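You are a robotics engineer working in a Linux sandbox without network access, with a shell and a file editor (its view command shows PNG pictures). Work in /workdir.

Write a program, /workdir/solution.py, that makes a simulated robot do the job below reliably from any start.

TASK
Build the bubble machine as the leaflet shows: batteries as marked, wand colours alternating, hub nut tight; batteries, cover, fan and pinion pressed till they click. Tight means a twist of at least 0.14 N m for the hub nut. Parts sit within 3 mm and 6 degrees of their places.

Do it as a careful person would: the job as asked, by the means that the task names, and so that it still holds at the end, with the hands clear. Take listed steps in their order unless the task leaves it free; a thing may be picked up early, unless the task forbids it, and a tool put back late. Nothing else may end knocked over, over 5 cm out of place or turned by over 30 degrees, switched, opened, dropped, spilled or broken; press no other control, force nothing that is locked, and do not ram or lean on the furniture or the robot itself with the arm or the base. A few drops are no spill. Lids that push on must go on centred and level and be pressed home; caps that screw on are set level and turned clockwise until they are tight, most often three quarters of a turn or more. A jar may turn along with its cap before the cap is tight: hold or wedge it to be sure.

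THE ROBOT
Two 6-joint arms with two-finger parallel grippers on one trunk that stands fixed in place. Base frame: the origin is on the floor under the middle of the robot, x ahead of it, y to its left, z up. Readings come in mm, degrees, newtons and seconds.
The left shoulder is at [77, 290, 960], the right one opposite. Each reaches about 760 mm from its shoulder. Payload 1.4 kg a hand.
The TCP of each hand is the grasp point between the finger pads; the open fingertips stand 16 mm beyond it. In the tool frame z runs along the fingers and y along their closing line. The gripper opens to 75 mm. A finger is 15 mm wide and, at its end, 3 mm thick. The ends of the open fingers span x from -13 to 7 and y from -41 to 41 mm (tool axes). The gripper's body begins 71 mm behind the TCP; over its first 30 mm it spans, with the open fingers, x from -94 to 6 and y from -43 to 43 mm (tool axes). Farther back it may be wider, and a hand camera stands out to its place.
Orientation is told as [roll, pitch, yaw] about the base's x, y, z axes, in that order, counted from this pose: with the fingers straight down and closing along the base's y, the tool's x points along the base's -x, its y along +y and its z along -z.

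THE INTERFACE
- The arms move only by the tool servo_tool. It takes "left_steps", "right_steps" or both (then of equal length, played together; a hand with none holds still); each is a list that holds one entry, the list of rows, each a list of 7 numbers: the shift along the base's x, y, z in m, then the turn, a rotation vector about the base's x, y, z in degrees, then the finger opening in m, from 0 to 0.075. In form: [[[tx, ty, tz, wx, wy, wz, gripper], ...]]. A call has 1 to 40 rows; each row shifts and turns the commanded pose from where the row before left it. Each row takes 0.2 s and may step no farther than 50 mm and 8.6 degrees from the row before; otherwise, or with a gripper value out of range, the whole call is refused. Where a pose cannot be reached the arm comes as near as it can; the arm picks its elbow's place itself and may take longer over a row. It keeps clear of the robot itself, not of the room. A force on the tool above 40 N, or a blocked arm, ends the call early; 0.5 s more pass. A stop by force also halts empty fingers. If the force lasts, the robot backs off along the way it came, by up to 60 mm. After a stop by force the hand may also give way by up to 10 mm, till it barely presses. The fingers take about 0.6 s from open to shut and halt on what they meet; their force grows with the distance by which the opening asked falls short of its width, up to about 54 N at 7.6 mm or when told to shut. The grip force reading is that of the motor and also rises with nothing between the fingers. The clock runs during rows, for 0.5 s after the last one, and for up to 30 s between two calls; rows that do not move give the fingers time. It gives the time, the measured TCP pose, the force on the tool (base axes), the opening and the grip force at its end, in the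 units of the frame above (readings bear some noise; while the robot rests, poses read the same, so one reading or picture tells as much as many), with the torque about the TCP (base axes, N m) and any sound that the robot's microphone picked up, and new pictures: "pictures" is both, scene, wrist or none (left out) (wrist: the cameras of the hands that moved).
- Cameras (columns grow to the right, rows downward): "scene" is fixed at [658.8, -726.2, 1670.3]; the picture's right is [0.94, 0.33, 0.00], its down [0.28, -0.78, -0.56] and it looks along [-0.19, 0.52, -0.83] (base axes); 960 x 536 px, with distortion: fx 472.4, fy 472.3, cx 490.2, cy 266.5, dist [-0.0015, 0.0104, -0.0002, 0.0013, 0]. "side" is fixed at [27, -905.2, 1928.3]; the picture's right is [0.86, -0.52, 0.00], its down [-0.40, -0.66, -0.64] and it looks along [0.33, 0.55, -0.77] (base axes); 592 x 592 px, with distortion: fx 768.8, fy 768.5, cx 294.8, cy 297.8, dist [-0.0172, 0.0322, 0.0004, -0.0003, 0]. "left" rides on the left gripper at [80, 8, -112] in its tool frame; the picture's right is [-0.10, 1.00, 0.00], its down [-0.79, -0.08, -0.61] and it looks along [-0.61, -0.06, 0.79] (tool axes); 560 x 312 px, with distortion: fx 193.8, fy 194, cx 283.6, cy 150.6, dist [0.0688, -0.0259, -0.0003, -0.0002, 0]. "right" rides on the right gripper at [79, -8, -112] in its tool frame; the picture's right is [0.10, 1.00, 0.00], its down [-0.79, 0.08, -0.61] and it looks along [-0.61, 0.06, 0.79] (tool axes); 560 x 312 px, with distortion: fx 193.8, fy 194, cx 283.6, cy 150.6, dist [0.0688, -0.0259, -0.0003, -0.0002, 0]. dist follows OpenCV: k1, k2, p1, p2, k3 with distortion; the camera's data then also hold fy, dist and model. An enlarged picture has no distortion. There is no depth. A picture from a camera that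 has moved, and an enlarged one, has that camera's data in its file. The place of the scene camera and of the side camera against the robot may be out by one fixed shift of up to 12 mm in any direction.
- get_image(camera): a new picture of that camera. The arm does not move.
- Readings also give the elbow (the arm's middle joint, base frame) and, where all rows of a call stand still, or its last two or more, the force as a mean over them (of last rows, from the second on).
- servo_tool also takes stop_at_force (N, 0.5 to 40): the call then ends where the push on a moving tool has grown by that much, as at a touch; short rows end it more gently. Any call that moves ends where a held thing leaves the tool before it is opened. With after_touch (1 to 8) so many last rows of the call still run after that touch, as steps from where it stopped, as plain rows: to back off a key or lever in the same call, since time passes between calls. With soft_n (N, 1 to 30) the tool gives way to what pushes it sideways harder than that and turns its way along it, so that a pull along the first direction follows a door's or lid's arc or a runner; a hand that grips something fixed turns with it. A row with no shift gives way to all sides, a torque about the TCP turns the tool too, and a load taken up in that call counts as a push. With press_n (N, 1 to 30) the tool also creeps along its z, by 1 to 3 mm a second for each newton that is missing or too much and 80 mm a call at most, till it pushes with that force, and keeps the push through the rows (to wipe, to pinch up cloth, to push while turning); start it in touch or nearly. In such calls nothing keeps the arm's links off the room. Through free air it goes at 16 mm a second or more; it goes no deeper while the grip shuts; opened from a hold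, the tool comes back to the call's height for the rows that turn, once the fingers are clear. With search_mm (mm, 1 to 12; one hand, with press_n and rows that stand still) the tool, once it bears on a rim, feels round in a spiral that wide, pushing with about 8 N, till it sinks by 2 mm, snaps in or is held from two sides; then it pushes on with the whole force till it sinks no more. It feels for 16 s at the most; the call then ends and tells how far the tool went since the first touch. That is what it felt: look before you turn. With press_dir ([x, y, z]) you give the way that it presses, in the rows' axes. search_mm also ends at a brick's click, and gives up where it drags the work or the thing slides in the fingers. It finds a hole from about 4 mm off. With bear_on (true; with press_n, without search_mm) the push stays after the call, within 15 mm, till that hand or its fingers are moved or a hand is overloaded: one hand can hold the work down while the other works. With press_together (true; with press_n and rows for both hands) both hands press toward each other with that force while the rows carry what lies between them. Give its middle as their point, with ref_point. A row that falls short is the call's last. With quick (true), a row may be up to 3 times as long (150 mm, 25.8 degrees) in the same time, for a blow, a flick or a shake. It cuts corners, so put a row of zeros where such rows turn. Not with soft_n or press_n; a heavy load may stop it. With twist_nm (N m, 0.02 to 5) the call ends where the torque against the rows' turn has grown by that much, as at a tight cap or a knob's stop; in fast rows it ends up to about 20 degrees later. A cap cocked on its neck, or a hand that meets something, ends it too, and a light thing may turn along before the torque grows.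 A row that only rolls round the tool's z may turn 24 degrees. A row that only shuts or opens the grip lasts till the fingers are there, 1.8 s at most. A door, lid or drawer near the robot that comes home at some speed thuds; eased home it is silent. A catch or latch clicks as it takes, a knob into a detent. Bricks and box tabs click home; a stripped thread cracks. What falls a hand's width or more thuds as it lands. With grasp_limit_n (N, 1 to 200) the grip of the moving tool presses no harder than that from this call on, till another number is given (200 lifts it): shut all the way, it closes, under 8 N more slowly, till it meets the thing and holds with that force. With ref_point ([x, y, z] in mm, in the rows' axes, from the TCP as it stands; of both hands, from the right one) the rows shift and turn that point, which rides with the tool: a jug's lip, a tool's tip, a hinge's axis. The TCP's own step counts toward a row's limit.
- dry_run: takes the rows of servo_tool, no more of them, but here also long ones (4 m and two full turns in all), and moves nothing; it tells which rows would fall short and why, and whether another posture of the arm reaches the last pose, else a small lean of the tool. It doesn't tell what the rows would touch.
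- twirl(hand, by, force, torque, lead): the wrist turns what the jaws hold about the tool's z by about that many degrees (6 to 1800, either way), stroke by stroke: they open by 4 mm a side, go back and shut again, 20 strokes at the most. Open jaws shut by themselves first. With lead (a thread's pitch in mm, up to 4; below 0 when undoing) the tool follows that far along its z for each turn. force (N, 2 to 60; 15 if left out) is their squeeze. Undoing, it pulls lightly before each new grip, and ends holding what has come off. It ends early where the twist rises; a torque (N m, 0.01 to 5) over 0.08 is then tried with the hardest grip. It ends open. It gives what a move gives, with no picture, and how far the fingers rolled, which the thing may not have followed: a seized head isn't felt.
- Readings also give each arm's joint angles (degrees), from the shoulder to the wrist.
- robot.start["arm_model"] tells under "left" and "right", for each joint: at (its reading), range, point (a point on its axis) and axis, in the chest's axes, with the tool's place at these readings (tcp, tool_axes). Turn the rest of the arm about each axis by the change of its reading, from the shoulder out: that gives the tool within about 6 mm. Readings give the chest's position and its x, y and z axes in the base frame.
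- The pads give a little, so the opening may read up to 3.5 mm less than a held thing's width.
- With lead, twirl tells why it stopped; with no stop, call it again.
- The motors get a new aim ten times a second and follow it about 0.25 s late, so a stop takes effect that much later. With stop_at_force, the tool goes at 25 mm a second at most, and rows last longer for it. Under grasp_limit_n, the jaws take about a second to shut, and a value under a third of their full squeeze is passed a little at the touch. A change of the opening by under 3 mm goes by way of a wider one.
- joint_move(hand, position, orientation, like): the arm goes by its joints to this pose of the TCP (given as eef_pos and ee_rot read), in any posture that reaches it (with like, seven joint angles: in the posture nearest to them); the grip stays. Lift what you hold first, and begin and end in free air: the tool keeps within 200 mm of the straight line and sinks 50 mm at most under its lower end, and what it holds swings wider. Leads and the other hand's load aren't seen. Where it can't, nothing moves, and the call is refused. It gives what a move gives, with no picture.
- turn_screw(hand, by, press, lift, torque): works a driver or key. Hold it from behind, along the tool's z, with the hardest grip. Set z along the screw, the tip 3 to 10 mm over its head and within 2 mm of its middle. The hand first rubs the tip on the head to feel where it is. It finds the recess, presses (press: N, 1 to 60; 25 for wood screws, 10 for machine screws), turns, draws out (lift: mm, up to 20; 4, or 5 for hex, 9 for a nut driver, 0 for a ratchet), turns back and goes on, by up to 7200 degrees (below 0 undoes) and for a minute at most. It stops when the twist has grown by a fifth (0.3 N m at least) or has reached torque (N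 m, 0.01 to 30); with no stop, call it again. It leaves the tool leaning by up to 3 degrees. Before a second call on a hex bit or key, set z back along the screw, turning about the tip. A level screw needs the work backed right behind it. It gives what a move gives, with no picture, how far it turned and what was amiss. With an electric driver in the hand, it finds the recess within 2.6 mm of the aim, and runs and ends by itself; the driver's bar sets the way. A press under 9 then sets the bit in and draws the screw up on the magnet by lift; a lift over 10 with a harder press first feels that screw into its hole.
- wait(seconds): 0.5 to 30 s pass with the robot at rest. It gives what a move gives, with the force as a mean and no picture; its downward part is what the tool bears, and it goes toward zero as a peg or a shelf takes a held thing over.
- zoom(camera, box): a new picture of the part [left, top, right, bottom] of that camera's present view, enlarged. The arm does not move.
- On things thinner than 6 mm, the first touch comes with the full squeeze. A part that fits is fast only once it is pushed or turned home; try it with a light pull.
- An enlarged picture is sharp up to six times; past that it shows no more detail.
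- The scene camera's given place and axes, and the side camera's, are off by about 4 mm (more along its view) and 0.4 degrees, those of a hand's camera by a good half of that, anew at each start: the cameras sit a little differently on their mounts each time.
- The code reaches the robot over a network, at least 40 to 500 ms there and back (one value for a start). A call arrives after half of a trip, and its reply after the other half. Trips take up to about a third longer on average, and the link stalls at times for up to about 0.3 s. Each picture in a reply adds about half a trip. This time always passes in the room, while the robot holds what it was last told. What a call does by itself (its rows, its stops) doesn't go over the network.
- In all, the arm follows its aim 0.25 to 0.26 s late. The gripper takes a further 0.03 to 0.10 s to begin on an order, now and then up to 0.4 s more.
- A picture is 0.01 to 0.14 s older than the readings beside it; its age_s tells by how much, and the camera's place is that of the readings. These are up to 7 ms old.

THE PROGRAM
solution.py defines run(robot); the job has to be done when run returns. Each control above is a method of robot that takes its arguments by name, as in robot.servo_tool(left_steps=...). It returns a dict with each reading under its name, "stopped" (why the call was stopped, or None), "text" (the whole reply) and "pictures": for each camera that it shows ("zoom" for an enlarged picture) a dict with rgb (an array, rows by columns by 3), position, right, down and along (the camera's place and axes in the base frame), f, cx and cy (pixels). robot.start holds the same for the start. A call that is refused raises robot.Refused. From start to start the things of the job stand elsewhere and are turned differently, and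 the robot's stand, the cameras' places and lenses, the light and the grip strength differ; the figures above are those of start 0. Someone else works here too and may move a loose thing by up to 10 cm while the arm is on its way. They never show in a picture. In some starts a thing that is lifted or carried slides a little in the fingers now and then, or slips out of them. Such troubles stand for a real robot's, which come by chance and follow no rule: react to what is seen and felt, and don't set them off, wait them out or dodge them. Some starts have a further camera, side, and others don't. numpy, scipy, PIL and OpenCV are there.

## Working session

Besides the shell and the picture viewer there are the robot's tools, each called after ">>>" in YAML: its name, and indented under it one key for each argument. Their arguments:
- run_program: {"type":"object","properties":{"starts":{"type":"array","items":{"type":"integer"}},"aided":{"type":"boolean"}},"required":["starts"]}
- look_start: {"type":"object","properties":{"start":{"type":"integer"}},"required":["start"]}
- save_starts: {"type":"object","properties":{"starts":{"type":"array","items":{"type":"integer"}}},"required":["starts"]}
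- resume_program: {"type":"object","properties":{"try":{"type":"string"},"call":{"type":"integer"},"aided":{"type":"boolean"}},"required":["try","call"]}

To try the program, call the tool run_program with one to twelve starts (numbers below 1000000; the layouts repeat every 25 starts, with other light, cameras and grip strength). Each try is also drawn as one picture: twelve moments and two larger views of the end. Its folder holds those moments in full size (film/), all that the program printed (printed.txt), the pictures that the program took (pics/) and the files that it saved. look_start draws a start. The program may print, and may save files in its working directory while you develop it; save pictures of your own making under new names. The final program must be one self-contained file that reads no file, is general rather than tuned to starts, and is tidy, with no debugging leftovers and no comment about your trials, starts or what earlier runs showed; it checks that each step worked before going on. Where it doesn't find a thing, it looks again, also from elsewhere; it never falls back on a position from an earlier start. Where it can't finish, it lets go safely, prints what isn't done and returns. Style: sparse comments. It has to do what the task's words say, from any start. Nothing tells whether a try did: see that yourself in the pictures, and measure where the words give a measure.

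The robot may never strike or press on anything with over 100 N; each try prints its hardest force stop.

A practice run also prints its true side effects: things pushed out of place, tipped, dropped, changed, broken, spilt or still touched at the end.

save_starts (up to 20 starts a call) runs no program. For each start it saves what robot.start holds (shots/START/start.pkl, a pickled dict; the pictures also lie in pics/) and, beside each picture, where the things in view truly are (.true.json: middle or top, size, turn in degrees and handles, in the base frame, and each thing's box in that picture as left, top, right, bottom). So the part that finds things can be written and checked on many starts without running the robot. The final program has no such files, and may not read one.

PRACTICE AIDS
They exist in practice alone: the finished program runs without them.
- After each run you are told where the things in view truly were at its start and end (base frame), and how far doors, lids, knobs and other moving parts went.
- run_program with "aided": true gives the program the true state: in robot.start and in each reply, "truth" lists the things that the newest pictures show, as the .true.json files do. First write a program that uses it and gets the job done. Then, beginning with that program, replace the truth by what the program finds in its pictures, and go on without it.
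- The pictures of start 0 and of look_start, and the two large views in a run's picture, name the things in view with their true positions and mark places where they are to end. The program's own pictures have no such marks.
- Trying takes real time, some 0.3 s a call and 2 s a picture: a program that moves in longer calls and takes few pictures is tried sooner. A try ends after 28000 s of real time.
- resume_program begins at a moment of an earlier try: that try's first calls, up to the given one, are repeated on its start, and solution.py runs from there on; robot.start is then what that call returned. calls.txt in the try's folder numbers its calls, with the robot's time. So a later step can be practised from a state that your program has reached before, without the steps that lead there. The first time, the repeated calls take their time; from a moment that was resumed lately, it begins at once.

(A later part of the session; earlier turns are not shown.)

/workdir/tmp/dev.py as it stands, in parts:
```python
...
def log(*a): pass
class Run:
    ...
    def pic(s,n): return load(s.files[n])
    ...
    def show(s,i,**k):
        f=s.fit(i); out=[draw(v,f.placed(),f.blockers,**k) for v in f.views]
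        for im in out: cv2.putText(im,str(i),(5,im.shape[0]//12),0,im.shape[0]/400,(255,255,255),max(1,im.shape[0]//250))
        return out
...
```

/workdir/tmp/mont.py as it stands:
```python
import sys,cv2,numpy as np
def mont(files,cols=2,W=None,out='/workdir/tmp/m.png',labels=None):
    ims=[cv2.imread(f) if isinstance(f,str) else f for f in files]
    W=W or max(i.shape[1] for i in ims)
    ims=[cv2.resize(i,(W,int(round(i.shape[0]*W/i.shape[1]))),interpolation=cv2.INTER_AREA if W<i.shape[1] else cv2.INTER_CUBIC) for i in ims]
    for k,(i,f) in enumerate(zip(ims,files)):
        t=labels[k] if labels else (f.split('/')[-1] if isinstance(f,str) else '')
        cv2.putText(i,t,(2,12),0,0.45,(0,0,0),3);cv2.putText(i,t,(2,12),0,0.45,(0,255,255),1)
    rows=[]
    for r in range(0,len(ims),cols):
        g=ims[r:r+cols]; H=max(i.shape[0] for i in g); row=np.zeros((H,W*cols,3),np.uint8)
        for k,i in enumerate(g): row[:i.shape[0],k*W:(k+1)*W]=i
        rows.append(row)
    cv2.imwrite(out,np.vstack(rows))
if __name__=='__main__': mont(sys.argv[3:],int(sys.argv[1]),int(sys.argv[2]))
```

>>> run_program:
  starts: [100,101,102,103,104,105,106,107,108,109,110,111]

```text
start 100: the program ran to its end; ended at 1780 s after 1048 calls; force stops 0; side effects: none; picture: runs/032_start100/film.png
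truly, at the start (base frame, mm): fan motor middle [539.0, 308.0, 757.0], turned 25.0 degrees; gear motor middle [400.0, 407.0, 758.0], turned -33.0 degrees; fan duct middle [698.0, 410.0, 765.0], turned 31.0 degrees; small gear middle [353.0, 260.0, 749.0], turned -116.0 degrees; large gear middle [658.0, 140.0, 753.0], turned 170.0 degrees; wick holder middle [657.0, -325.0, 755.0], turned -137.0 degrees; foam wick middle [632.0, -85.0, 763.0], turned -8.0 degrees; wand hub middle [534.0, -542.0, 745.0], turned 106.0 degrees; yellow bubble wand middle [352.0, -217.0, 748.0], turned 166.0 degrees; pink bubble wand middle [464.0, -426.0, 748.0], turned -90.0 degrees; yellow bubble wand middle [546.0, -245.0, 748.0], turned 48.0 degrees; pink bubble wand middle [373.0, -486.0, 748.0], turned -25.0 degrees; yellow bubble wand middle [454.0, -323.0, 748.0], turned 82.0 degrees; pink bubble wand middle [710.0, -434.0, 748.0], turned -80.0 degrees; battery middle [455.0, 203.0, 747.0], turned -90.0 degrees; battery middle [373.0, 176.0, 747.0], turned -111.0 degrees
truly, at the end (base frame, mm): fan motor middle [510.0, -142.0, 776.0], turned -4.0 degrees; gear motor middle [559.0, -55.0, 777.0], turned -113.0 degrees; fan duct middle [510.0, -143.0, 784.0], turned 2.0 degrees; small gear middle [552.0, -80.0, 794.0], turned -116.0 degrees; large gear middle [510.0, -80.0, 798.0], turned 149.0 degrees; wick holder middle [510.0, -18.0, 774.0], turned -127.0 degrees; foam wick middle [511.0, -18.0, 786.0], turned 2.0 degrees; wand hub middle [510.0, -80.0, 816.0], turned 153.0 degrees; yellow bubble wand middle [512.0, -126.0, 822.0], turned -87.0 degrees; pink bubble wand middle [551.0, -102.0, 822.0], turned -27.0 degrees; yellow bubble wand middle [548.0, -55.0, 822.0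], turned 34.0 degrees; pink bubble wand middle [508.0, -34.0, 822.0], turned 92.0 degrees; yellow bubble wand middle [469.0, -59.0, 822.0], turned 154.0 degrees; pink bubble wand middle [471.0, -105.0, 822.0], turned -147.0 degrees; battery middle [523.0, 48.0, 768.0], turned -90.0 degrees; battery middle [497.0, 48.0, 768.0], turned -89.0 degrees
The bubble machine is built.
calls 1048 sim 1780 wall 3882 cpu 205

start 101: the program ran to its end; ended at 1702 s after 1073 calls; force stops 0; side effects: none; picture: runs/032_start101/film.png
truly, at the start (base frame, mm): fan motor middle [298.0, 331.0, 757.0], turned 10.0 degrees; gear motor middle [424.0, 315.0, 758.0], turned -177.0 degrees; fan duct middle [609.0, -92.0, 765.0], turned 150.0 degrees; small gear middle [326.0, -14.0, 749.0], turned -179.0 degrees; large gear middle [435.0, 175.0, 753.0], turned -155.0 degrees; wick holder middle [581.0, -178.0, 755.0], turned -112.0 degrees; foam wick middle [677.0, -209.0, 763.0], turned 121.0 degrees; wand hub middle [665.0, -394.0, 745.0], turned 113.0 degrees; yellow bubble wand middle [341.0, -375.0, 748.0], turned 4.0 degrees; pink bubble wand middle [469.0, -488.0, 748.0], turned 90.0 degrees; yellow bubble wand middle [390.0, -603.0, 748.0], turned -171.0 degrees; pink bubble wand middle [554.0, -310.0, 748.0], turned -29.0 degrees; yellow bubble wand middle [276.0, 52.0, 748.0], turned 117.0 degrees; pink bubble wand middle [467.0, -268.0, 748.0], turned -21.0 degrees; battery middle [357.0, 92.0, 747.0], turned -97.0 degrees; battery middle [366.0, 169.0, 747.0], turned -116.0 degrees
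truly, at the end (base frame, mm): fan motor middle [460.0, -142.0, 776.0], turned -90.0 degrees; gear motor middle [509.0, -54.0, 777.0], turned 113.0 degrees; fan duct middle [460.0, -142.0, 784.0], turned 151.0 degrees; small gear middle [503.0, -79.0, 794.0], turned 151.0 degrees; large gear middle [460.0, -79.0, 798.0], turned -177.0 degrees; wick holder middle [460.0, -17.0, 774.0], turned -73.0 degrees; foam wick middle [460.0, -16.0, 786.0], turned 150.0 degrees; wand hub middle [460.0, -80.0, 816.0], turned 150.0 degrees; yellow bubble wand middle [499.0, -103.0, 822.0], turned -30.0 degrees; pink bubble wand middle [460.0, -126.0, 822.0], turned -90.0 degrees; yellow bubble wand middle [420.0, -103.0, 822.0], turned -150.0 degrees; pink bubble wand middle [420.0, -57.0, 822.0], turned 150.0 degrees; yellow bubble wand middle [461.0, -34.0, 822.0], turned 90.0 degrees; pink bubble wand middle [500.0, -58.0, 822.0], turned 30.0 degrees; battery middle [473.0, 48.0, 768.0], turned -90.0 degrees; battery middle [447.0, 48.0, 768.0], turned -90.0 degrees
The bubble machine is built.
calls 1073 sim 1702 wall 3820 cpu 197

start 102: the program ran to its end; ended at 1912 s after 1118 calls; force stops 0; side effects: none; picture: runs/032_start102/film.png
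truly, at the start (base frame, mm): fan motor middle [487.0, 138.0, 757.0], turned 117.0 degrees; gear motor middle [412.0, 371.0, 758.0], turned -110.0 degrees; fan duct middle [477.0, 216.0, 765.0], turned 5.0 degrees; small gear middle [722.0, 155.0, 749.0], turned -152.0 degrees; large gear middle [479.0, 344.0, 753.0], turned 85.0 degrees; wick holder middle [635.0, -208.0, 755.0], turned -76.0 degrees; foam wick middle [578.0, -278.0, 763.0], turned 146.0 degrees; wand hub middle [552.0, -387.0, 745.0], turned -92.0 degrees; yellow bubble wand middle [411.0, -252.0, 748.0], turned -9.0 degrees; pink bubble wand middle [422.0, -503.0, 748.0], turned -67.0 degrees; yellow bubble wand middle [537.0, -547.0, 748.0], turned 63.0 degrees; pink bubble wand middle [350.0, -498.0, 748.0], turned -61.0 degrees; yellow bubble wand middle [703.0, -7.0, 748.0], turned -176.0 degrees; pink bubble wand middle [389.0, -88.0, 748.0], turned 119.0 degrees; battery middle [410.0, 45.0, 747.0], turned -60.0 degrees; battery middle [364.0, 134.0, 747.0], turned -80.0 degrees
truly, at the end (base frame, mm): fan motor middle [510.0, -141.0, 776.0], turned 98.0 degrees; gear motor middle [559.0, -54.0, 777.0], turned -178.0 degrees; fan duct middle [510.0, -141.0, 784.0], turned -25.0 degrees; small gear middle [552.0, -80.0, 794.0], turned 151.0 degrees; large gear middle [510.0, -80.0, 798.0], turned 45.0 degrees; wick holder middle [510.0, -17.0, 774.0], turned -75.0 degrees; foam wick middle [510.0, -17.0, 786.0], turned 177.0 degrees; wand hub middle [509.0, -80.0, 816.0], turned -87.0 degrees; yellow bubble wand middle [550.0, -101.0, 822.0], turned -28.0 degrees; pink bubble wand middle [468.0, -59.0, 822.0], turned 153.0 degrees; yellow bubble wand middle [507.0, -34.0, 822.0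], turned 93.0 degrees; pink bubble wand middle [548.0, -55.0, 822.0], turned 33.0 degrees; yellow bubble wand middle [471.0, -104.0, 822.0], turned -148.0 degrees; pink bubble wand middle [511.0, -126.0, 822.0], turned -88.0 degrees; battery middle [523.0, 48.0, 768.0], turned -90.0 degrees; battery middle [497.0, 48.0, 768.0], turned -90.0 degrees
The bubble machine is built.
calls 1118 sim 1912 wall 4161 cpu 227

start 103: the program ran to its end; ended at 2083 s after 1201 calls; force stops 0; side effects: none; picture: runs/032_start103/film.png
truly, at the start (base frame, mm): fan motor middle [379.0, 228.0, 757.0], turned -91.0 degrees; gear motor middle [452.0, 185.0, 758.0], turned 51.0 degrees; fan duct middle [371.0, 471.0, 765.0], turned -138.0 degrees; small gear middle [486.0, 298.0, 749.0], turned 106.0 degrees; large gear middle [609.0, 47.0, 753.0], turned -124.0 degrees; wick holder middle [363.0, -293.0, 755.0], turned -37.0 degrees; foam wick middle [357.0, -435.0, 763.0], turned -52.0 degrees; wand hub middle [458.0, -360.0, 745.0], turned 8.0 degrees; yellow bubble wand middle [302.0, -103.0, 748.0], turned -142.0 degrees; pink bubble wand middle [411.0, -544.0, 748.0], turned 61.0 degrees; yellow bubble wand middle [319.0, -581.0, 748.0], turned -119.0 degrees; pink bubble wand middle [446.0, -466.0, 748.0], turned -154.0 degrees; yellow bubble wand middle [613.0, -417.0, 748.0], turned -180.0 degrees; pink bubble wand middle [628.0, -504.0, 748.0], turned -144.0 degrees; battery middle [362.0, 93.0, 747.0], turned -101.0 degrees; battery middle [332.0, 178.0, 747.0], turned -82.0 degrees
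truly, at the end (base frame, mm): fan motor middle [460.0, -142.0, 776.0], turned -131.0 degrees; gear motor middle [509.0, -55.0, 777.0], turned -10.0 degrees; fan duct middle [460.0, -142.0, 784.0], turned 131.0 degrees; small gear middle [503.0, -80.0, 794.0], turned 36.0 degrees; large gear middle [460.0, -80.0, 798.0], turned -140.0 degrees; wick holder middle [459.0, -18.0, 774.0], turned 3.0 degrees; foam wick middle [459.0, -18.0, 786.0], turned 9.0 degrees; wand hub middle [460.0, -80.0, 816.0], turned 32.0 degrees; yellow bubble wand middle [421.0, -105.0, 822.0], turned -148.0 degrees; pink bubble wand middle [499.0, -56.0, 822.0], turned 32.0 degrees; yellow bubble wand middle [500.0, -102.0, 822.0], turned -28.0 degrees; pink bubble wand middle [462.0, -126.0, 822.0], turned -88.0 degrees; yellow bubble wand middle [459.0, -34.0, 822.0], turned 92.0 degrees; pink bubble wand middle [420.0, -58.0, 822.0], turned 151.0 degrees; battery middle [447.0, 48.0, 768.0], turned -90.0 degrees; battery middle [473.0, 48.0, 768.0], turned -90.0 degrees
The bubble machine is built.
calls 1201 sim 2083 wall 4622 cpu 202

start 104: the program ran to its end; ended at 2061 s after 1756 calls; force stops 0; side effects: none; picture: runs/032_start104/film.png
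truly, at the start (base frame, mm): fan motor middle [451.0, -7.0, 757.0], turned 13.0 degrees; gear motor middle [618.0, -240.0, 758.0], turned -118.0 degrees; fan duct middle [465.0, 283.0, 765.0], turned -96.0 degrees; small gear middle [338.0, 142.0, 749.0], turned 97.0 degrees; large gear middle [493.0, 203.0, 753.0], turned -74.0 degrees; wick holder middle [539.0, -465.0, 755.0], turned -4.0 degrees; foam wick middle [444.0, -377.0, 763.0], turned 148.0 degrees; wand hub middle [652.0, -579.0, 745.0], turned -61.0 degrees; yellow bubble wand middle [304.0, -213.0, 748.0], turned 62.0 degrees; pink bubble wand middle [540.0, -536.0, 748.0], turned -150.0 degrees; yellow bubble wand middle [304.0, -304.0, 748.0], turned 12.0 degrees; pink bubble wand middle [341.0, -647.0, 748.0], turned -64.0 degrees; yellow bubble wand middle [375.0, -541.0, 748.0], turned -90.0 degrees; pink bubble wand middle [346.0, -411.0, 748.0], turned 106.0 degrees; battery middle [325.0, 77.0, 747.0], turned -85.0 degrees; battery middle [347.0, -55.0, 747.0], turned -102.0 degrees
truly, at the end (base frame, mm): fan motor middle [461.0, -292.0, 776.0], turned -28.0 degrees; gear motor middle [510.0, -205.0, 777.0], turned -68.0 degrees; fan duct middle [354.0, 1.0, 765.0], turned -87.0 degrees; small gear middle [338.0, 142.0, 749.0], turned 97.0 degrees; large gear middle [493.0, 203.0, 753.0], turned -74.0 degrees; wick holder middle [460.0, -168.0, 774.0], turned 18.0 degrees; foam wick middle [444.0, -377.0, 763.0], turned 148.0 degrees; wand hub middle [652.0, -579.0, 745.0], turned -61.0 degrees; yellow bubble wand middle [304.0, -213.0, 748.0], turned 62.0 degrees; pink bubble wand middle [540.0, -536.0, 748.0], turned -150.0 degrees; yellow bubble wand middle [304.0, -304.0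, 748.0], turned 12.0 degrees; pink bubble wand middle [341.0, -647.0, 748.0], turned -64.0 degrees; yellow bubble wand middle [375.0, -541.0, 748.0], turned -90.0 degrees; pink bubble wand middle [346.0, -411.0, 748.0], turned 106.0 degrees; battery middle [447.0, -102.0, 768.0], turned -91.0 degrees; battery middle [473.0, -102.0, 768.0], turned -90.0 degrees
Not done: fitting the fan duct and all that follows (it does not go in).
calls 1756 sim 2061 wall 4349 cpu 140

start 105: the program ran to its end; ended at 1793 s after 1143 calls; force stops 0; side effects: none; picture: runs/032_start105/film.png
truly, at the start (base frame, mm): fan motor middle [413.0, 124.0, 757.0], turned 55.0 degrees; gear motor middle [639.0, -47.0, 758.0], turned 164.0 degrees; fan duct middle [500.0, 208.0, 765.0], turned 153.0 degrees; small gear middle [539.0, 104.0, 749.0], turned -121.0 degrees; large gear middle [634.0, 242.0, 753.0], turned -156.0 degrees; wick holder middle [632.0, -394.0, 755.0], turned 103.0 degrees; foam wick middle [649.0, -229.0, 763.0], turned 12.0 degrees; wand hub middle [774.0, -513.0, 745.0], turned -34.0 degrees; yellow bubble wand middle [366.0, -137.0, 748.0], turned -5.0 degrees; pink bubble wand middle [359.0, -358.0, 748.0], turned -166.0 degrees; yellow bubble wand middle [565.0, -579.0, 748.0], turned 67.0 degrees; pink bubble wand middle [346.0, -213.0, 748.0], turned -73.0 degrees; yellow bubble wand middle [501.0, -387.0, 748.0], turned 132.0 degrees; pink bubble wand middle [352.0, -539.0, 748.0], turned 136.0 degrees; battery middle [472.0, 61.0, 747.0], turned -115.0 degrees; battery middle [356.0, -26.0, 747.0], turned -55.0 degrees
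truly, at the end (base frame, mm): fan motor middle [510.0, -242.0, 776.0], turned 18.0 degrees; gear motor middle [559.0, -156.0, 777.0], turned 84.0 degrees; fan duct middle [509.0, -242.0, 784.0], turned 112.0 degrees; small gear middle [553.0, -180.0, 794.0], turned -102.0 degrees; large gear middle [509.0, -180.0, 798.0], turned 65.0 degrees; wick holder middle [510.0, -118.0, 774.0], turned 122.0 degrees; foam wick middle [511.0, -118.0, 786.0], turned 22.0 degrees; wand hub middle [510.0, -180.0, 816.0], turned -139.0 degrees; yellow bubble wand middle [475.0, -210.0, 822.0], turned -141.0 degrees; pink bubble wand middle [545.0, -150.0, 822.0], turned 41.0 degrees; yellow bubble wand middle [553.0, -196.0, 822.0], turned -19.0 degrees; pink bubble wand middle [518.0, -225.0, 822.0], turned -80.0 degrees; yellow bubble wand middle [502.0, -135.0, 822.0], turned 100.0 degrees; pink bubble wand middle [467.0, -165.0, 822.0], turned 160.0 degrees; battery middle [497.0, -52.0, 768.0], turned -90.0 degrees; battery middle [523.0, -53.0, 768.0], turned -90.0 degrees
The bubble machine is built.
calls 1143 sim 1793 wall 4301 cpu 225

start 106: the program ran to its end; ended at 2266 s after 1277 calls; force stops 0; side effects: none; picture: runs/032_start106/film.png
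truly, at the start (base frame, mm): fan motor middle [535.0, 357.0, 757.0], turned 161.0 degrees; gear motor middle [591.0, 296.0, 758.0], turned 120.0 degrees; fan duct middle [484.0, 29.0, 765.0], turned -169.0 degrees; small gear middle [509.0, 279.0, 749.0], turned -9.0 degrees; large gear middle [682.0, 284.0, 753.0], turned -38.0 degrees; wick holder middle [556.0, -317.0, 755.0], turned 80.0 degrees; foam wick middle [469.0, -114.0, 763.0], turned 112.0 degrees; wand hub middle [715.0, -376.0, 745.0], turned -130.0 degrees; yellow bubble wand middle [449.0, -48.0, 748.0], turned -165.0 degrees; pink bubble wand middle [481.0, -364.0, 748.0], turned 109.0 degrees; yellow bubble wand middle [694.0, -551.0, 748.0], turned -110.0 degrees; pink bubble wand middle [603.0, -557.0, 748.0], turned -176.0 degrees; yellow bubble wand middle [522.0, -456.0, 748.0], turned 56.0 degrees; pink bubble wand middle [502.0, -228.0, 748.0], turned -79.0 degrees; battery middle [472.0, 126.0, 747.0], turned -81.0 degrees; battery middle [603.0, 220.0, 747.0], turned -65.0 degrees
truly, at the end (base frame, mm): fan motor middle [608.0, -145.0, 776.0], turned 104.0 degrees; gear motor middle [657.0, -58.0, 777.0], turned 79.0 degrees; fan duct middle [608.0, -145.0, 784.0], turned 171.0 degrees; small gear middle [651.0, -83.0, 794.0], turned -31.0 degrees; large gear middle [608.0, -83.0, 798.0], turned -47.0 degrees; wick holder middle [608.0, -21.0, 774.0], turned 90.0 degrees; foam wick middle [609.0, -20.0, 786.0], turned 111.0 degrees; wand hub middle [608.0, -83.0, 816.0], turned -147.0 degrees; yellow bubble wand middle [569.0, -108.0, 822.0], turned -147.0 degrees; pink bubble wand middle [646.0, -58.0, 822.0], turned 33.0 degrees; yellow bubble wand middle [649.0, -104.0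, 822.0], turned -27.0 degrees; pink bubble wand middle [566.0, -62.0, 822.0], turned 153.0 degrees; yellow bubble wand middle [605.0, -36.0, 822.0], turned 93.0 degrees; pink bubble wand middle [610.0, -129.0, 822.0], turned -87.0 degrees; battery middle [622.0, 44.0, 768.0], turned -90.0 degrees; battery middle [596.0, 45.0, 768.0], turned -90.0 degrees
The bubble machine is built.
calls 1277 sim 2266 wall 4881 cpu 223

start 107: the program ran to its end; ended at 2026 s after 1150 calls; force stops 0; side effects: none; picture: runs/032_start107/film.png
truly, at the start (base frame, mm): fan motor middle [672.0, -46.0, 757.0], turned -69.0 degrees; gear motor middle [402.0, 332.0, 758.0], turned -95.0 degrees; fan duct middle [592.0, 310.0, 765.0], turned 133.0 degrees; small gear middle [442.0, 221.0, 749.0], turned 92.0 degrees; large gear middle [350.0, 265.0, 753.0], turned 161.0 degrees; wick holder middle [386.0, -437.0, 755.0], turned 179.0 degrees; foam wick middle [375.0, -257.0, 763.0], turned 32.0 degrees; wand hub middle [559.0, -339.0, 745.0], turned 70.0 degrees; yellow bubble wand middle [336.0, -585.0, 748.0], turned -120.0 degrees; pink bubble wand middle [381.0, -66.0, 748.0], turned -82.0 degrees; yellow bubble wand middle [372.0, -321.0, 748.0], turned 138.0 degrees; pink bubble wand middle [626.0, -458.0, 748.0], turned 66.0 degrees; yellow bubble wand middle [640.0, -204.0, 748.0], turned -138.0 degrees; pink bubble wand middle [475.0, -439.0, 748.0], turned 116.0 degrees; battery middle [463.0, 151.0, 747.0], turned -70.0 degrees; battery middle [349.0, 177.0, 747.0], turned -98.0 degrees
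truly, at the end (base frame, mm): fan motor middle [510.0, -142.0, 776.0], turned -81.0 degrees; gear motor middle [559.0, -55.0, 777.0], turned 176.0 degrees; fan duct middle [510.0, -141.0, 784.0], turned 103.0 degrees; small gear middle [553.0, -80.0, 794.0], turned 43.0 degrees; large gear middle [510.0, -80.0, 798.0], turned 91.0 degrees; wick holder middle [510.0, -17.0, 774.0], turned -150.0 degrees; foam wick middle [511.0, -17.0, 786.0], turned 52.0 degrees; wand hub middle [510.0, -79.0, 816.0], turned 79.0 degrees; yellow bubble wand middle [544.0, -110.0, 822.0], turned -41.0 degrees; pink bubble wand middle [553.0, -65.0, 822.0], turned 18.0 degrees; yellow bubble wand middle [466.0, -94.0, 822.0], turned -161.0 degrees; pink bubble wand middle [475.0, -50.0, 822.0], turned 140.0 degrees; yellow bubble wand middle [519.0, -34.0, 822.0], turned 78.0 degrees; pink bubble wand middle [500.0, -124.0, 822.0], turned -102.0 degrees; battery middle [523.0, 48.0, 768.0], turned -90.0 degrees; battery middle [497.0, 48.0, 768.0], turned -89.0 degrees
The bubble machine is built.
calls 1150 sim 2026 wall 4236 cpu 242

start 108: the program ran to its end; ended at 1675 s after 1027 calls; force stops 0; side effects: none; picture: runs/032_start108/film.png
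truly, at the start (base frame, mm): fan motor middle [697.0, -16.0, 757.0], turned -84.0 degrees; gear motor middle [391.0, 52.0, 758.0], turned -33.0 degrees; fan duct middle [596.0, 196.0, 765.0], turned -67.0 degrees; small gear middle [347.0, 310.0, 749.0], turned -79.0 degrees; large gear middle [686.0, 48.0, 753.0], turned 100.0 degrees; wick holder middle [361.0, -144.0, 755.0], turned -150.0 degrees; foam wick middle [399.0, -346.0, 763.0], turned -103.0 degrees; wand hub middle [687.0, -136.0, 745.0], turned -35.0 degrees; yellow bubble wand middle [369.0, -415.0, 748.0], turned -57.0 degrees; pink bubble wand middle [572.0, -274.0, 748.0], turned -79.0 degrees; yellow bubble wand middle [668.0, -519.0, 748.0], turned 156.0 degrees; pink bubble wand middle [467.0, -395.0, 748.0], turned -69.0 degrees; yellow bubble wand middle [318.0, -244.0, 748.0], turned -45.0 degrees; pink bubble wand middle [448.0, -274.0, 748.0], turned 82.0 degrees; battery middle [496.0, 136.0, 747.0], turned -72.0 degrees; battery middle [405.0, 123.0, 747.0], turned -56.0 degrees
truly, at the end (base frame, mm): fan motor middle [510.0, -142.0, 776.0], turned -113.0 degrees; gear motor middle [559.0, -54.0, 777.0], turned -55.0 degrees; fan duct middle [510.0, -142.0, 784.0], turned -76.0 degrees; small gear middle [553.0, -80.0, 794.0], turned 171.0 degrees; large gear middle [510.0, -80.0, 798.0], turned 90.0 degrees; wick holder middle [509.0, -18.0, 774.0], turned -130.0 degrees; foam wick middle [509.0, -18.0, 786.0], turned -63.0 degrees; wand hub middle [509.0, -80.0, 816.0], turned -90.0 degrees; yellow bubble wand middle [469.0, -57.0, 822.0], turned 151.0 degrees; pink bubble wand middle [509.0, -34.0, 822.0], turned 91.0 degrees; yellow bubble wand middle [549.0, -57.0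, 822.0], turned 30.0 degrees; pink bubble wand middle [549.0, -102.0, 822.0], turned -29.0 degrees; yellow bubble wand middle [510.0, -126.0, 822.0], turned -90.0 degrees; pink bubble wand middle [470.0, -103.0, 822.0], turned -150.0 degrees; battery middle [496.0, 48.0, 768.0], turned -89.0 degrees; battery middle [522.0, 48.0, 768.0], turned -90.0 degrees
The bubble machine is built.
calls 1027 sim 1675 wall 3825 cpu 214

start 109: the program ran to its end; ended at 1637 s after 1053 calls; force stops 0; side effects: none; picture: runs/032_start109/film.png
truly, at the start (base frame, mm): fan motor middle [279.0, -102.0, 757.0], turned -89.0 degrees; gear motor middle [558.0, 208.0, 758.0], turned -71.0 degrees; fan duct middle [621.0, 17.0, 765.0], turned -40.0 degrees; small gear middle [617.0, 166.0, 749.0], turned 9.0 degrees; large gear middle [488.0, 152.0, 753.0], turned -88.0 degrees; wick holder middle [559.0, -348.0, 755.0], turned -119.0 degrees; foam wick middle [415.0, -551.0, 763.0], turned -76.0 degrees; wand hub middle [749.0, -347.0, 745.0], turned -68.0 degrees; yellow bubble wand middle [317.0, -7.0, 748.0], turned -34.0 degrees; pink bubble wand middle [475.0, -325.0, 748.0], turned 159.0 degrees; yellow bubble wand middle [387.0, -402.0, 748.0], turned -160.0 degrees; pink bubble wand middle [563.0, -507.0, 748.0], turned 37.0 degrees; yellow bubble wand middle [768.0, -462.0, 748.0], turned -13.0 degrees; pink bubble wand middle [359.0, -623.0, 748.0], turned -101.0 degrees; battery middle [327.0, 164.0, 747.0], turned -93.0 degrees; battery middle [386.0, 133.0, 747.0], turned -93.0 degrees
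truly, at the end (base frame, mm): fan motor middle [459.0, -192.0, 776.0], turned -149.0 degrees; gear motor middle [509.0, -105.0, 777.0], turned -122.0 degrees; fan duct middle [459.0, -192.0, 784.0], turned -41.0 degrees; small gear middle [502.0, -130.0, 794.0], turned -51.0 degrees; large gear middle [460.0, -130.0, 798.0], turned -119.0 degrees; wick holder middle [460.0, -68.0, 774.0], turned -109.0 degrees; foam wick middle [461.0, -67.0, 786.0], turned -15.0 degrees; wand hub middle [459.0, -130.0, 816.0], turned -94.0 degrees; yellow bubble wand middle [421.0, -104.0, 822.0], turned 147.0 degrees; pink bubble wand middle [418.0, -150.0, 822.0], turned -153.0 degrees; yellow bubble wand middle [457.0, -175.0, 822.0], turned -94.0 degrees; pink bubble wand middle [462.0, -83.0, 822.0], turned 86.0 degrees; yellow bubble wand middle [501.0, -109.0, 822.0], turned 27.0 degrees; pink bubble wand middle [498.0, -155.0, 822.0], turned -33.0 degrees; battery middle [447.0, -2.0, 768.0], turned -90.0 degrees; battery middle [473.0, -2.0, 768.0], turned -90.0 degrees
The bubble machine is built.
calls 1053 sim 1638 wall 3867 cpu 208

start 110: the program ran to its end; ended at 1849 s after 1072 calls; force stops 0; side effects: none; picture: runs/032_start110/film.png
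truly, at the start (base frame, mm): fan motor middle [304.0, -4.0, 757.0], turned -134.0 degrees; gear motor middle [507.0, 118.0, 758.0], turned 43.0 degrees; fan duct middle [583.0, 283.0, 765.0], turned -135.0 degrees; small gear middle [297.0, 252.0, 749.0], turned -176.0 degrees; large gear middle [625.0, 151.0, 753.0], turned -79.0 degrees; wick holder middle [632.0, -358.0, 755.0], turned 66.0 degrees; foam wick middle [295.0, -603.0, 763.0], turned 46.0 degrees; wand hub middle [674.0, -459.0, 745.0], turned 145.0 degrees; yellow bubble wand middle [332.0, -499.0, 748.0], turned 89.0 degrees; pink bubble wand middle [602.0, -249.0, 748.0], turned -1.0 degrees; yellow bubble wand middle [359.0, -251.0, 748.0], turned 85.0 degrees; pink bubble wand middle [637.0, -572.0, 748.0], turned -70.0 degrees; yellow bubble wand middle [296.0, -293.0, 748.0], turned -97.0 degrees; pink bubble wand middle [423.0, -372.0, 748.0], turned -120.0 degrees; battery middle [322.0, 122.0, 747.0], turned -95.0 degrees; battery middle [430.0, 120.0, 747.0], turned -54.0 degrees
truly, at the end (base frame, mm): fan motor middle [460.0, -243.0, 776.0], turned 157.0 degrees; gear motor middle [509.0, -155.0, 777.0], turned -68.0 degrees; fan duct middle [460.0, -243.0, 784.0], turned 105.0 degrees; small gear middle [503.0, -180.0, 794.0], turned 134.0 degrees; large gear middle [460.0, -180.0, 798.0], turned -112.0 degrees; wick holder middle [460.0, -118.0, 774.0], turned 87.0 degrees; foam wick middle [461.0, -118.0, 786.0], turned 146.0 degrees; wand hub middle [460.0, -181.0, 816.0], turned 146.0 degrees; yellow bubble wand middle [419.0, -201.0, 822.0], turned -154.0 degrees; pink bubble wand middle [501.0, -160.0, 822.0], turned 25.0 degrees; yellow bubble wand middle [498.0,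 -206.0, 822.0], turned -33.0 degrees; pink bubble wand middle [422.0, -155.0, 822.0], turned 146.0 degrees; yellow bubble wand middle [463.0, -135.0, 822.0], turned 87.0 degrees; pink bubble wand middle [457.0, -227.0, 822.0], turned -94.0 degrees; battery middle [473.0, -52.0, 768.0], turned -91.0 degrees; battery middle [447.0, -52.0, 768.0], turned -90.0 degrees
The bubble machine is built.
calls 1072 sim 1849 wall 4156 cpu 202

start 111: the program ran to its end; ended at 1720 s after 1026 calls; force stops 0; side effects: none; picture: runs/032_start111/film.png
truly, at the start (base frame, mm): fan motor middle [614.0, -10.0, 757.0], turned -62.0 degrees; gear motor middle [344.0, 5.0, 758.0], turned 86.0 degrees; fan duct middle [455.0, 203.0, 765.0], turned 90.0 degrees; small gear middle [372.0, 377.0, 749.0], turned -159.0 degrees; large gear middle [627.0, 417.0, 753.0], turned 59.0 degrees; wick holder middle [548.0, -521.0, 755.0], turned 38.0 degrees; foam wick middle [367.0, -205.0, 763.0], turned 153.0 degrees; wand hub middle [536.0, -350.0, 745.0], turned -47.0 degrees; yellow bubble wand middle [289.0, -260.0, 748.0], turned -80.0 degrees; pink bubble wand middle [260.0, -71.0, 748.0], turned -65.0 degrees; yellow bubble wand middle [326.0, -421.0, 748.0], turned -37.0 degrees; pink bubble wand middle [350.0, -652.0, 748.0], turned -22.0 degrees; yellow bubble wand middle [348.0, -575.0, 748.0], turned 68.0 degrees; pink bubble wand middle [385.0, -301.0, 748.0], turned 111.0 degrees; battery middle [302.0, 51.0, 747.0], turned -93.0 degrees; battery middle [480.0, 102.0, 747.0], turned -58.0 degrees
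truly, at the end (base frame, mm): fan motor middle [460.0, -191.0, 776.0], turned -71.0 degrees; gear motor middle [510.0, -104.0, 777.0], turned 76.0 degrees; fan duct middle [461.0, -192.0, 784.0], turned 50.0 degrees; small gear middle [503.0, -129.0, 794.0], turned 91.0 degrees; large gear middle [460.0, -129.0, 798.0], turned -1.0 degrees; wick holder middle [460.0, -68.0, 774.0], turned 68.0 degrees; foam wick middle [460.0, -68.0, 786.0], turned 163.0 degrees; wand hub middle [460.0, -129.0, 816.0], turned -37.0 degrees; yellow bubble wand middle [466.0, -83.0, 822.0], turned 83.0 degrees; pink bubble wand middle [454.0, -175.0, 822.0], turned -98.0 degrees; yellow bubble wand middle [496.0, -157.0, 822.0], turned -37.0 degrees; pink bubble wand middle [502.0, -112.0, 822.0], turned 23.0 degrees; yellow bubble wand middle [418.0, -147.0, 822.0], turned -157.0 degrees; pink bubble wand middle [423.0, -102.0, 822.0], turned 143.0 degrees; battery middle [447.0, -2.0, 768.0], turned -90.0 degrees; battery middle [473.0, -2.0, 769.0], turned -90.0 degrees
The bubble machine is built.
calls 1026 sim 1720 wall 3991 cpu 182
```

```bash
cd /workdir && python sm.py '032_*' 260; grep -n "PLAN fan \|PLAN fan duct\|RESULT fan\|SETBACK" runs/032_start104/log.txt | cut -c1-220 | head -24
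```

```text
100: |47 battery:l !52 not where was .....|240 pinion:l p ok ............|737 pink:rr .|802 hub nut:r ok sx15 ok |
101: gone fan motor .........|387 large gear:l gone large gear !389 something has been mo .........|742 pink:rl .|802 hub nut:r ok sx14 ok |
102: FETCH yellow DRAG FETCH yellow 10.22 ..............|601 pink:r px2 ok .|709 yellow:lr ..|809 pink:rl .|872 hub nut:r ok sx15 ok |
103: ...|191 gear motor:l !205DROP ............|647 pink:r !662DROP |668 pink:r px2 ok .|773 yellow:rl |795 yellow:l gone yellow !798 something has been mo |799 yellow:r p ok |849 pink:rr .|913 hub nut:r ok sx14 ok |
104: ........|330 fan duct:lr |354 fan duct:r !368DROP |378 fan duct:lr |401 fan duct:r !413DROP |419 fan duct:r px10 !549 does not go in |562 fan duct:r px10 !694 does not go in |708 fan duct:r px10 !843 does not go in |857 fan duct:r px10 !992 does not go in |100
105: ......|259 fan:lr ..|352 fan duct:r !361 lies farther off than ....|520 hub: DRAG .....|724 yellow:r NOTE wheel slots ok |763 pink:rr |791 pink:r p ok |847 hub nut:r ok sx14 ok |
106: FETCH pinion 10.89 FETCH hub nut DRAG FETCH hub nut 16.81 ....|248 fan motor:lr ..|346 fan:lr ....|520 small gear:lr .....|732 pink:rr ...|871 pink:r !889 the hand does not get .|927 hub nut:r ok sx12 !1131 the grip missed sx8 ok |
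107: ..|141 cover:l !153DROP |159 cover:l !170DROP ........|475 small gear:l p ok ....|664 pink:lr ..|774 yellow:rr ..|878 hub nut: DRAG |891 hub nut:r ok sx15 ok |
108: FETCH fan motor 22.06 ......|271 fan:l R(2.8,1,0.25) ...|423 small gear:l R(0.3,0,0.33) ......|679 yellow:rr ..|790 hub nut:r ok sx14 ok |
109: .....|232 pinion:r p ok ....|423 small gear:l R(0.1,0,0.33) .|496 hub: DRAG .....|696 yellow:rr ..|794 hub nut:r ok sx14 ok |
110: ........|347 fan duct:lr .|410 large gear:l p ok ........|771 pink:rr .|835 hub nut:r ok sx14 ok |
111: .............|513 yellow:r px2 ok .....|774 hub nut:r ok sx14 ok |
166:[193 273s] PLAN fan motor [('right', 24, np.float64(6.8), array([38., 50., 79., 30.,  1., -1.]), array([  1.,  31., 109.,  20.,   0.,  -3.]))]
199:[227 320s] RESULT fan motor [ 0.47 -0.02  0.28  0.34 -0.64 -0.  ] #113 score 0.59 n426 d[ 0.47 -0.02  0.    0.   -0.   -0.  ] sd[0.04 0.04 0.   0.   0.   3.  ]
233:[258 369s] PLAN fan [('right', 44, np.float64(8.5), array([19., 65., 56., 23.,  1., -1.]), array([  1.,  19., 127.,  -1.,  -0.,  -3.]))]
271:[296 421s] RESULT fan [-0.08 -0.18  0.41 -0.31 -0.46  0.02] #152 score 0.58 n447 d[-0.08 -0.18  0.   -0.   -0.    0.02] sd[0.05 0.04 0.   0.   0.   3.  ]
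306:[330 472s] PLAN fan duct [('left', 53, np.float64(5.8), array([-2., 39., 96., 34.,  1.,  2.]), array([-46.,  42.,  91.,  36.,  -1.,  -4.])), ('right', 53, np.float64(11.9), array([ 48.,  36., 101.,  23.,   3.,   9.])
328:[354 508s] PLAN fan duct [('right', 53, np.float64(6.1), array([ 48.,  36., 102.,  23.,   3.,   9.]), array([  1.,  29., 108.,  23.,   0.,  -3.]))]
343:[368 536s] SETBACK it slipped out of the fingers
347:[378 549s] PLAN fan duct [('left', 53, np.float64(15.8), array([-62.,  35., 130.,  11.,  37., -95.]), array([-53.,  29., 136., -38.,  -6.,  -5.])), ('right', 53, np.float64(21.9), array([ 47.,  28., 115.,  23.,   4.,
367:[401 589s] PLAN fan duct [('right', 53, np.float64(6.1), array([ 46.,  28., 115.,  23.,   4.,  21.]), array([  1.,  33., 101.,  30.,   0.,  -3.]))]
380:[413 615s] SETBACK it slipped out of the fingers
383:[419 620s] PLAN fan duct [('right', 53, np.float64(6.1), array([ 46.,  27., 116.,  22.,   4.,  21.]), array([  1.,  33., 101.,  31.,   0.,  -3.]))]
514:[549 752s] SETBACK it does not go in
522:[562 775s] PLAN fan duct [('right', 53, np.float64(6.1), array([ 48.,  36., 102.,  22.,   4.,   9.]), array([  1.,  30., 107.,  23.,   1.,  -3.]))]
655:[694 905s] SETBACK it does not go in
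664:[708 929s] PLAN fan duct [('right', 53, np.float64(6.1), array([ 48.,  36., 101.,  23.,   4.,   9.]), array([  1.,  30., 107.,  23.,   1.,  -3.]))]
799:[843 1062s] SETBACK it does not go in
808:[857 1086s] PLAN fan duct [('right', 53, np.float64(6.1), array([ 48.,  36., 101.,  23.,   4.,   9.]), array([  1.,  30., 107.,  23.,   1.,  -3.]))]
944:[992 1217s] SETBACK it does not go in
952:[1005 1240s] PLAN fan duct [('right', 53, np.float64(6.1), array([ 48.,  37., 100.,  23.,   4.,   9.]), array([  1.,  30., 107.,  23.,   1.,  -3.]))]
1084:[1136 1368s] SETBACK it does not go in
1092:[1149 1392s] PLAN fan duct [('right', 53, np.float64(6.1), array([ 48.,  36., 101.,  23.,   4.,   9.]), array([  1.,  30., 107.,  23.,   1.,  -3.]))]
1225:[1281 1520s] SETBACK it does not go in
1233:[1294 1544s] PLAN fan duct [('right', 53, np.float64(6.1), array([ 48.,  37., 100.,  23.,   4.,   9.]), array([  1.,  30., 107.,  23.,   1.,  -3.]))]
1371:[1431 1678s] SETBACK it does not go in
```

```bash
cd /workdir && sed -n '328,343p;376,420p' runs/032_start104/log.txt | sed 's/ sd\[.*//' | cut -c1-170
```

```text
[354 508s] PLAN fan duct [('right', 53, np.float64(6.1), array([ 48.,  36., 102.,  23.,   3.,   9.]), array([  1.,  29., 108.,  23.,   0.,  -3.]))]
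[357 523s] locate right 4 #182 score 0.58 n684 d[ 2.1   1.47 -0.15  0.95  0.11 -0.26]
[358 523s] measure fan duct #183 score 0.82 n352 d[ 0.03 -0.4   0.77 -0.37 -0.11  0.  ]
[358 523s] pick miss [ -0.02  -2.47 -43.4 ] [-0.11 -0.38  0.38]
[360 526s] measure fan duct #184 score 0.79 n354 d[-0.11 -0.59  0.04 -0.04 -0.04 -0.  ]
[360 526s] pick miss [  1.32  -0.19 -24.75] [-0.7  0.3  0.2]
[362 527s] measure fan duct #185 score 0.78 n354 d[ 0.11  0.09  0.37  0.01 -0.1   0.  ]
[362 527s] pick miss [ 1.13  0.92 -2.78] [-0.3  0.7  0.7]
[363 528s] pick miss [2.34 2.32 1.39] [-1.  -1.1  0.7]
[364 529s] pick miss [1.35 1.05 1.27] [-1.1 -0.7 -0.7]
[365 530s] pick miss [-0.13  0.12 -0.51] [ 0.8  0.5 -1. ]
[366 530s] measure fan duct #186 score 0.78 n354 d[ 0.21  0.21  1.03  0.04 -0.1   0.  ]
[366 530s] pick miss [0.06 0.32 0.52] [ 0.8  0.5 -1. ]
[367 532s] gripped 52.00 53 [-0.18  0.03 -0.25]
[368 536s] SAID heard: thud | stopped in row 15 (right hand): the held thing left the tool; the commanded pose is now the measured one
[368 536s] SETBACK it slipped out of the fingers
[411 611s] measure fan duct #202 score 0.74 n353 d[-0.05  0.35 -0.08  0.04  0.05 -0.  ]
[411 611s] pick miss [ 0.11 -0.28  0.14] [0.1 0.7 0.3]
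[412 612s] gripped 52.00 53 [-0.27 -0.06  0.17]
[413 615s] SAID stopped in row 10 (right hand): the held thing left the tool; the commanded pose is now the measured one
[413 615s] SETBACK it slipped out of the fingers
[416 617s] base  #203 score 0.58 n1941 d[ 0.01  0.17  0.    0.   -0.   -0.05]
[418 620s] locate right 4 #204 score 0.49 n1018 d[-0.4  -0.58  0.6   0.1   0.17 -0.09]
[419 620s] PLAN fan duct [('right', 53, np.float64(6.1), array([ 46.,  27., 116.,  22.,   4.,  21.]), array([  1.,  33., 101.,  31.,   0.,  -3.]))]
[421 624s] locate right 4 #205 score 0.52 n986 d[ 0.59  1.88 -0.47  0.62 -0.17  0.06]
[422 624s] measure fan duct #206 score 0.81 n349 d[-0.    0.16 -0.41 -0.36  0.41 -0.  ]
[422 624s] pick miss [  2.42   3.48 -41.85] [0.19 0.05 0.21]
[424 626s] measure fan duct #207 score 0.77 n352 d[-0.36 -0.38 -1.1  -0.05  0.13  0.  ]
[424 626s] pick miss [  0.99   1.11 -23.54] [-0.4 -0.5  0.9]
[426 628s] measure fan duct #208 score 0.73 n353 d[ 0.02 -0.12  0.4   0.02 -0.   -0.  ]
[426 628s] pick miss [0.09 0.3  0.31] [0.4 0.  1. ]
[427 630s] gripped 51.50 53 [ 0.57 -0.01  0.91]
[429 636s] base  #209 score 0.48 n989 d[-0.56 -1.5  -0.16 -0.22 -0.23 -0.12]
[430 636s] slid?  #210 score 0.63 n281 d[ 0.17  0.04 -0.41 -0.3  -0.04  0.05]
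[430 636s] in hand fan duct #211 score 0.63 n281 d[ 0.17  0.04 -0.41 -0.3  -0.04  0.05]
[434 647s] locate right 3 #212 score 0.54 n2277 d[-0.54 -1.12 -0.05 -0.18 -0.36 -0.04]
[435 647s] locate left 3 #213 score 0.48 n1142 d[ 0.66  0.09  0.06  0.18  0.23 -0.01]
[435 647s] in hand fan duct #214 score 0.59 n440 d[ 0.06  0.07  0.13  0.12 -0.13 -0.02]
[435 647s] aim [ 0.63 -1.   47.47  0.29  0.5   0.02] [ 0.06 -0.14  0.5 ]
[437 650s] locate right 0.70 #215 score 0.55 n1164 d[0.04 0.62 0.41 0.19 0.09 0.18]
[437 650s] in hand fan duct #216 score 0.64 n280 d[-0.13 -0.07 -0.08 -0.27  0.23  0.05]
[438 650s] lower 0 [-0.82 -1.57 39.15  0.28  0.25  0.13] [ 2.1 -0.1  2.2]
[439 651s] lower 0 [-0.91 -0.78 38.89  0.43 -0.16 -0.24] [ 1.2 -1.3  2. ]
[440 652s] lower 0 [-1.2  -1.04 37.55  0.15 -0.05  0.01] [-0.3 -2.   4.3]
[441 653s] lower 0 [-1.02 -0.66 37.81  0.15 -0.15  0.11] [ 0.7 -1.1  5.9]
[442 654s] lower 0 [-0.92 -0.66 37.71  0.15 -0.15  0.13] [ 0.  -0.6  5.3]
[443 655s] press 3 [-1.21 -1.08 37.17 -0.17 -0.04 -0.14] [-0.55 -0.21  6.44]
[444 656s] press 6 [-1.32 -0.31 36.46  0.05 -0.04  0.18] [-1.29 -0.24  7.45]
[445 658s] PECK fan duct
[447 659s] locate right 1 #217 score 0.55 n1152 d[-0.11 -0.05  0.1   0.04  0.07  0.11]
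[448 659s] locate left 1 #218 score 0.49 n1104 d[ 0.35  0.13  0.53 -0.01  0.    0.16]
[448 659s] in hand fan duct #219 score 0.63 n452 d[ 0.05  0.04  0.08  0.2  -0.06 -0.03]
[448 659s] aim [-2.22 -0.9  42.72 -0.27  0.23  0.11] [-0.1  0.  -1.3]
[450 661s] lower 0 [-1.9  -0.36 38.22 -0.28 -0.07  0.17] [-0.1 -0.3  1.4]
[451 662s] lower 0 [-1.62 -0.36 37.88 -0.28 -0.17  0.17] [2.  0.5 5.4]
[452 663s] lower 0 [-1.53 -0.36 37.38 -0.28 -0.17  0.18] [ 1.  -0.6  7.2]
[453 664s] press 3 [-1.56 -0.9  37.11 -0.2  -0.07 -0.13] [-0.26 -0.12  7.02]
[454 665s] press 6 [-2.11 -0.44 36.51 -0.07 -0.07  0.2 ] [-0.06  0.01  8.27]
[455 666s] PECK fan duct
[457 668s] locate right 1 #220 score 0.55 n1184 d[-0.08  0.06  0.05 -0.   -0.01 -0.05]
[458 668s] locate left 1 #221 score 0.49 n1099 d[0.2  0.23 0.59 0.01 0.   0.09]
```

```bash
cd /workdir && sed -n '400,1900p' runs/032_start104/log.txt | grep "press 6" | sed 's/.*press 6 \[//; s/\].*//' | awk '{printf "(%s %s %s) ",$1,$2,$3}' | cut -c1-1500; echo; python - <<'E'
import glob,re
for d in sorted(glob.glob('/workdir/runs/0[23]*')):
    try: L=open(d+'/log.txt').read().split('\n')
    except: continue
    i=[k for k,l in enumerate(L) if 'RESULT fan duct' in l]
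    if not i: continue
    j=max(k for k,l in enumerate(L[:i[0]]) if 'PLAN fan duct' in l)
    n=sum('PECK' in l for l in L[j:i[0]])
    f=[l for l in L if 'RESULT fan [' in l][-1].split('[')[2].split(']')[0].split()[:3]
    if n: print(d[-12:],n,f,end='; ')
E
cd tmp; python - <<'E'
from dev import *
R=Run('032_start104')
mont(R.show(214,k=1)+[R.pic(n).rgb[:,:,::-1] for n in (447,448)])
E
```

```text
(-1.32 -0.31 36.46) (-2.11 -0.44 36.51) (-0.41 0.24 36.03) (-0.69 -0.58 36.29) (-0.41 0.47 36.25) (-1.55 -1.72 35.83) (-3.71 -0.68 36.19) (1.14 0.61 36.63) (-2.52 0.67 36.17) (-2.42 0.32 36.08) (-3.62 -0.91 36.09) (-1. -0.52 36.27) (-2.65 -0.63 36.31) (-2.1 -0.52 36.22) (-2.4 -0.03 35.93) (-1.99 0.57 36.11) (-1.6 -1.23 35.61) (-1.78 -0.76 35.54) (-4.12 -0.97 36.) (0.41 -0.34 37.39) (-2.27 0.57 36.21) (-2.85 -0.11 35.46) (1.31 -0.64 35.98) (-1.86 -1.13 35.93) (-3.2 -0.3 35.94) (0.11 0.22 35.94) (-2.94 0.99 36.24) (-1.64 -0.97 36.33) (-1.67 0.16 36.13) (1.96 -0.25 36.12) (-0.31 0.32 36.12) (-5.19 -0.39 35.46) (-4.76 -0.69 35.53) (-0.24 -0.07 36.59) (-1.77 0.01 36.07) (-0.2 -0.73 35.94) (0.52 0.31 36.32) (0.29 1. 35.93) (-0.89 -1.03 36.03) (-5.95 -0.32 36.02) (1.64 -0.08 36.77) (-1.8 0.85 36.12) (-2.51 -1.08 36.04) (-2.55 -0.72 36.7) (-4.96 -0.64 36.24) (-0.63 -0.07 36.81) (-1.73 0.33 36.34) (-0.49 0.49 36.05) (-2.46 -1.64 36.13) (-2.92 -1.46 35.85) (-0.46 0.21 36.64) (-0.2 0.68 36.02) (-4.43 -0.67 35.89) (-1.05 -0.47 36.19) (-3.98 0.07 35.78) (-3.88 -0. 35.68) (-1.2 -1.13 36.51) (-2.04 0.14 36.2) (-2.37 0.84 36.22) (-0.55 -1.18 36.07) (-3.56 0.12 35.89) (-0.74 0.34 35.61) (-0.64 0.27 35.71) (-2.58 0.59 35.87) (-2.83 -0.61 35.92) (-1.5 -0.07 36.79) (-2.47 -0.39 35.97) (0.23 -0.24 36.06) (-1.86 -0.06 36.04) (0.71 1.15 36.02) (-2.28 -0.65 36.3) (-4.99 -0.16 36.2) (-0.52 0.48 37.49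) (1.05 0.49 35.89) (-1.26 -0.99 36.51) (-2.12 -0.3 36.95) (-2.29 -0.09 35.14) (-1.85 -0.23 36.08) (-3

s/020_start5 7 ['-0.17', '0.12', '0.32']; /025_start30 1 ['0.03', '-0.52', '-0.04']; 
```

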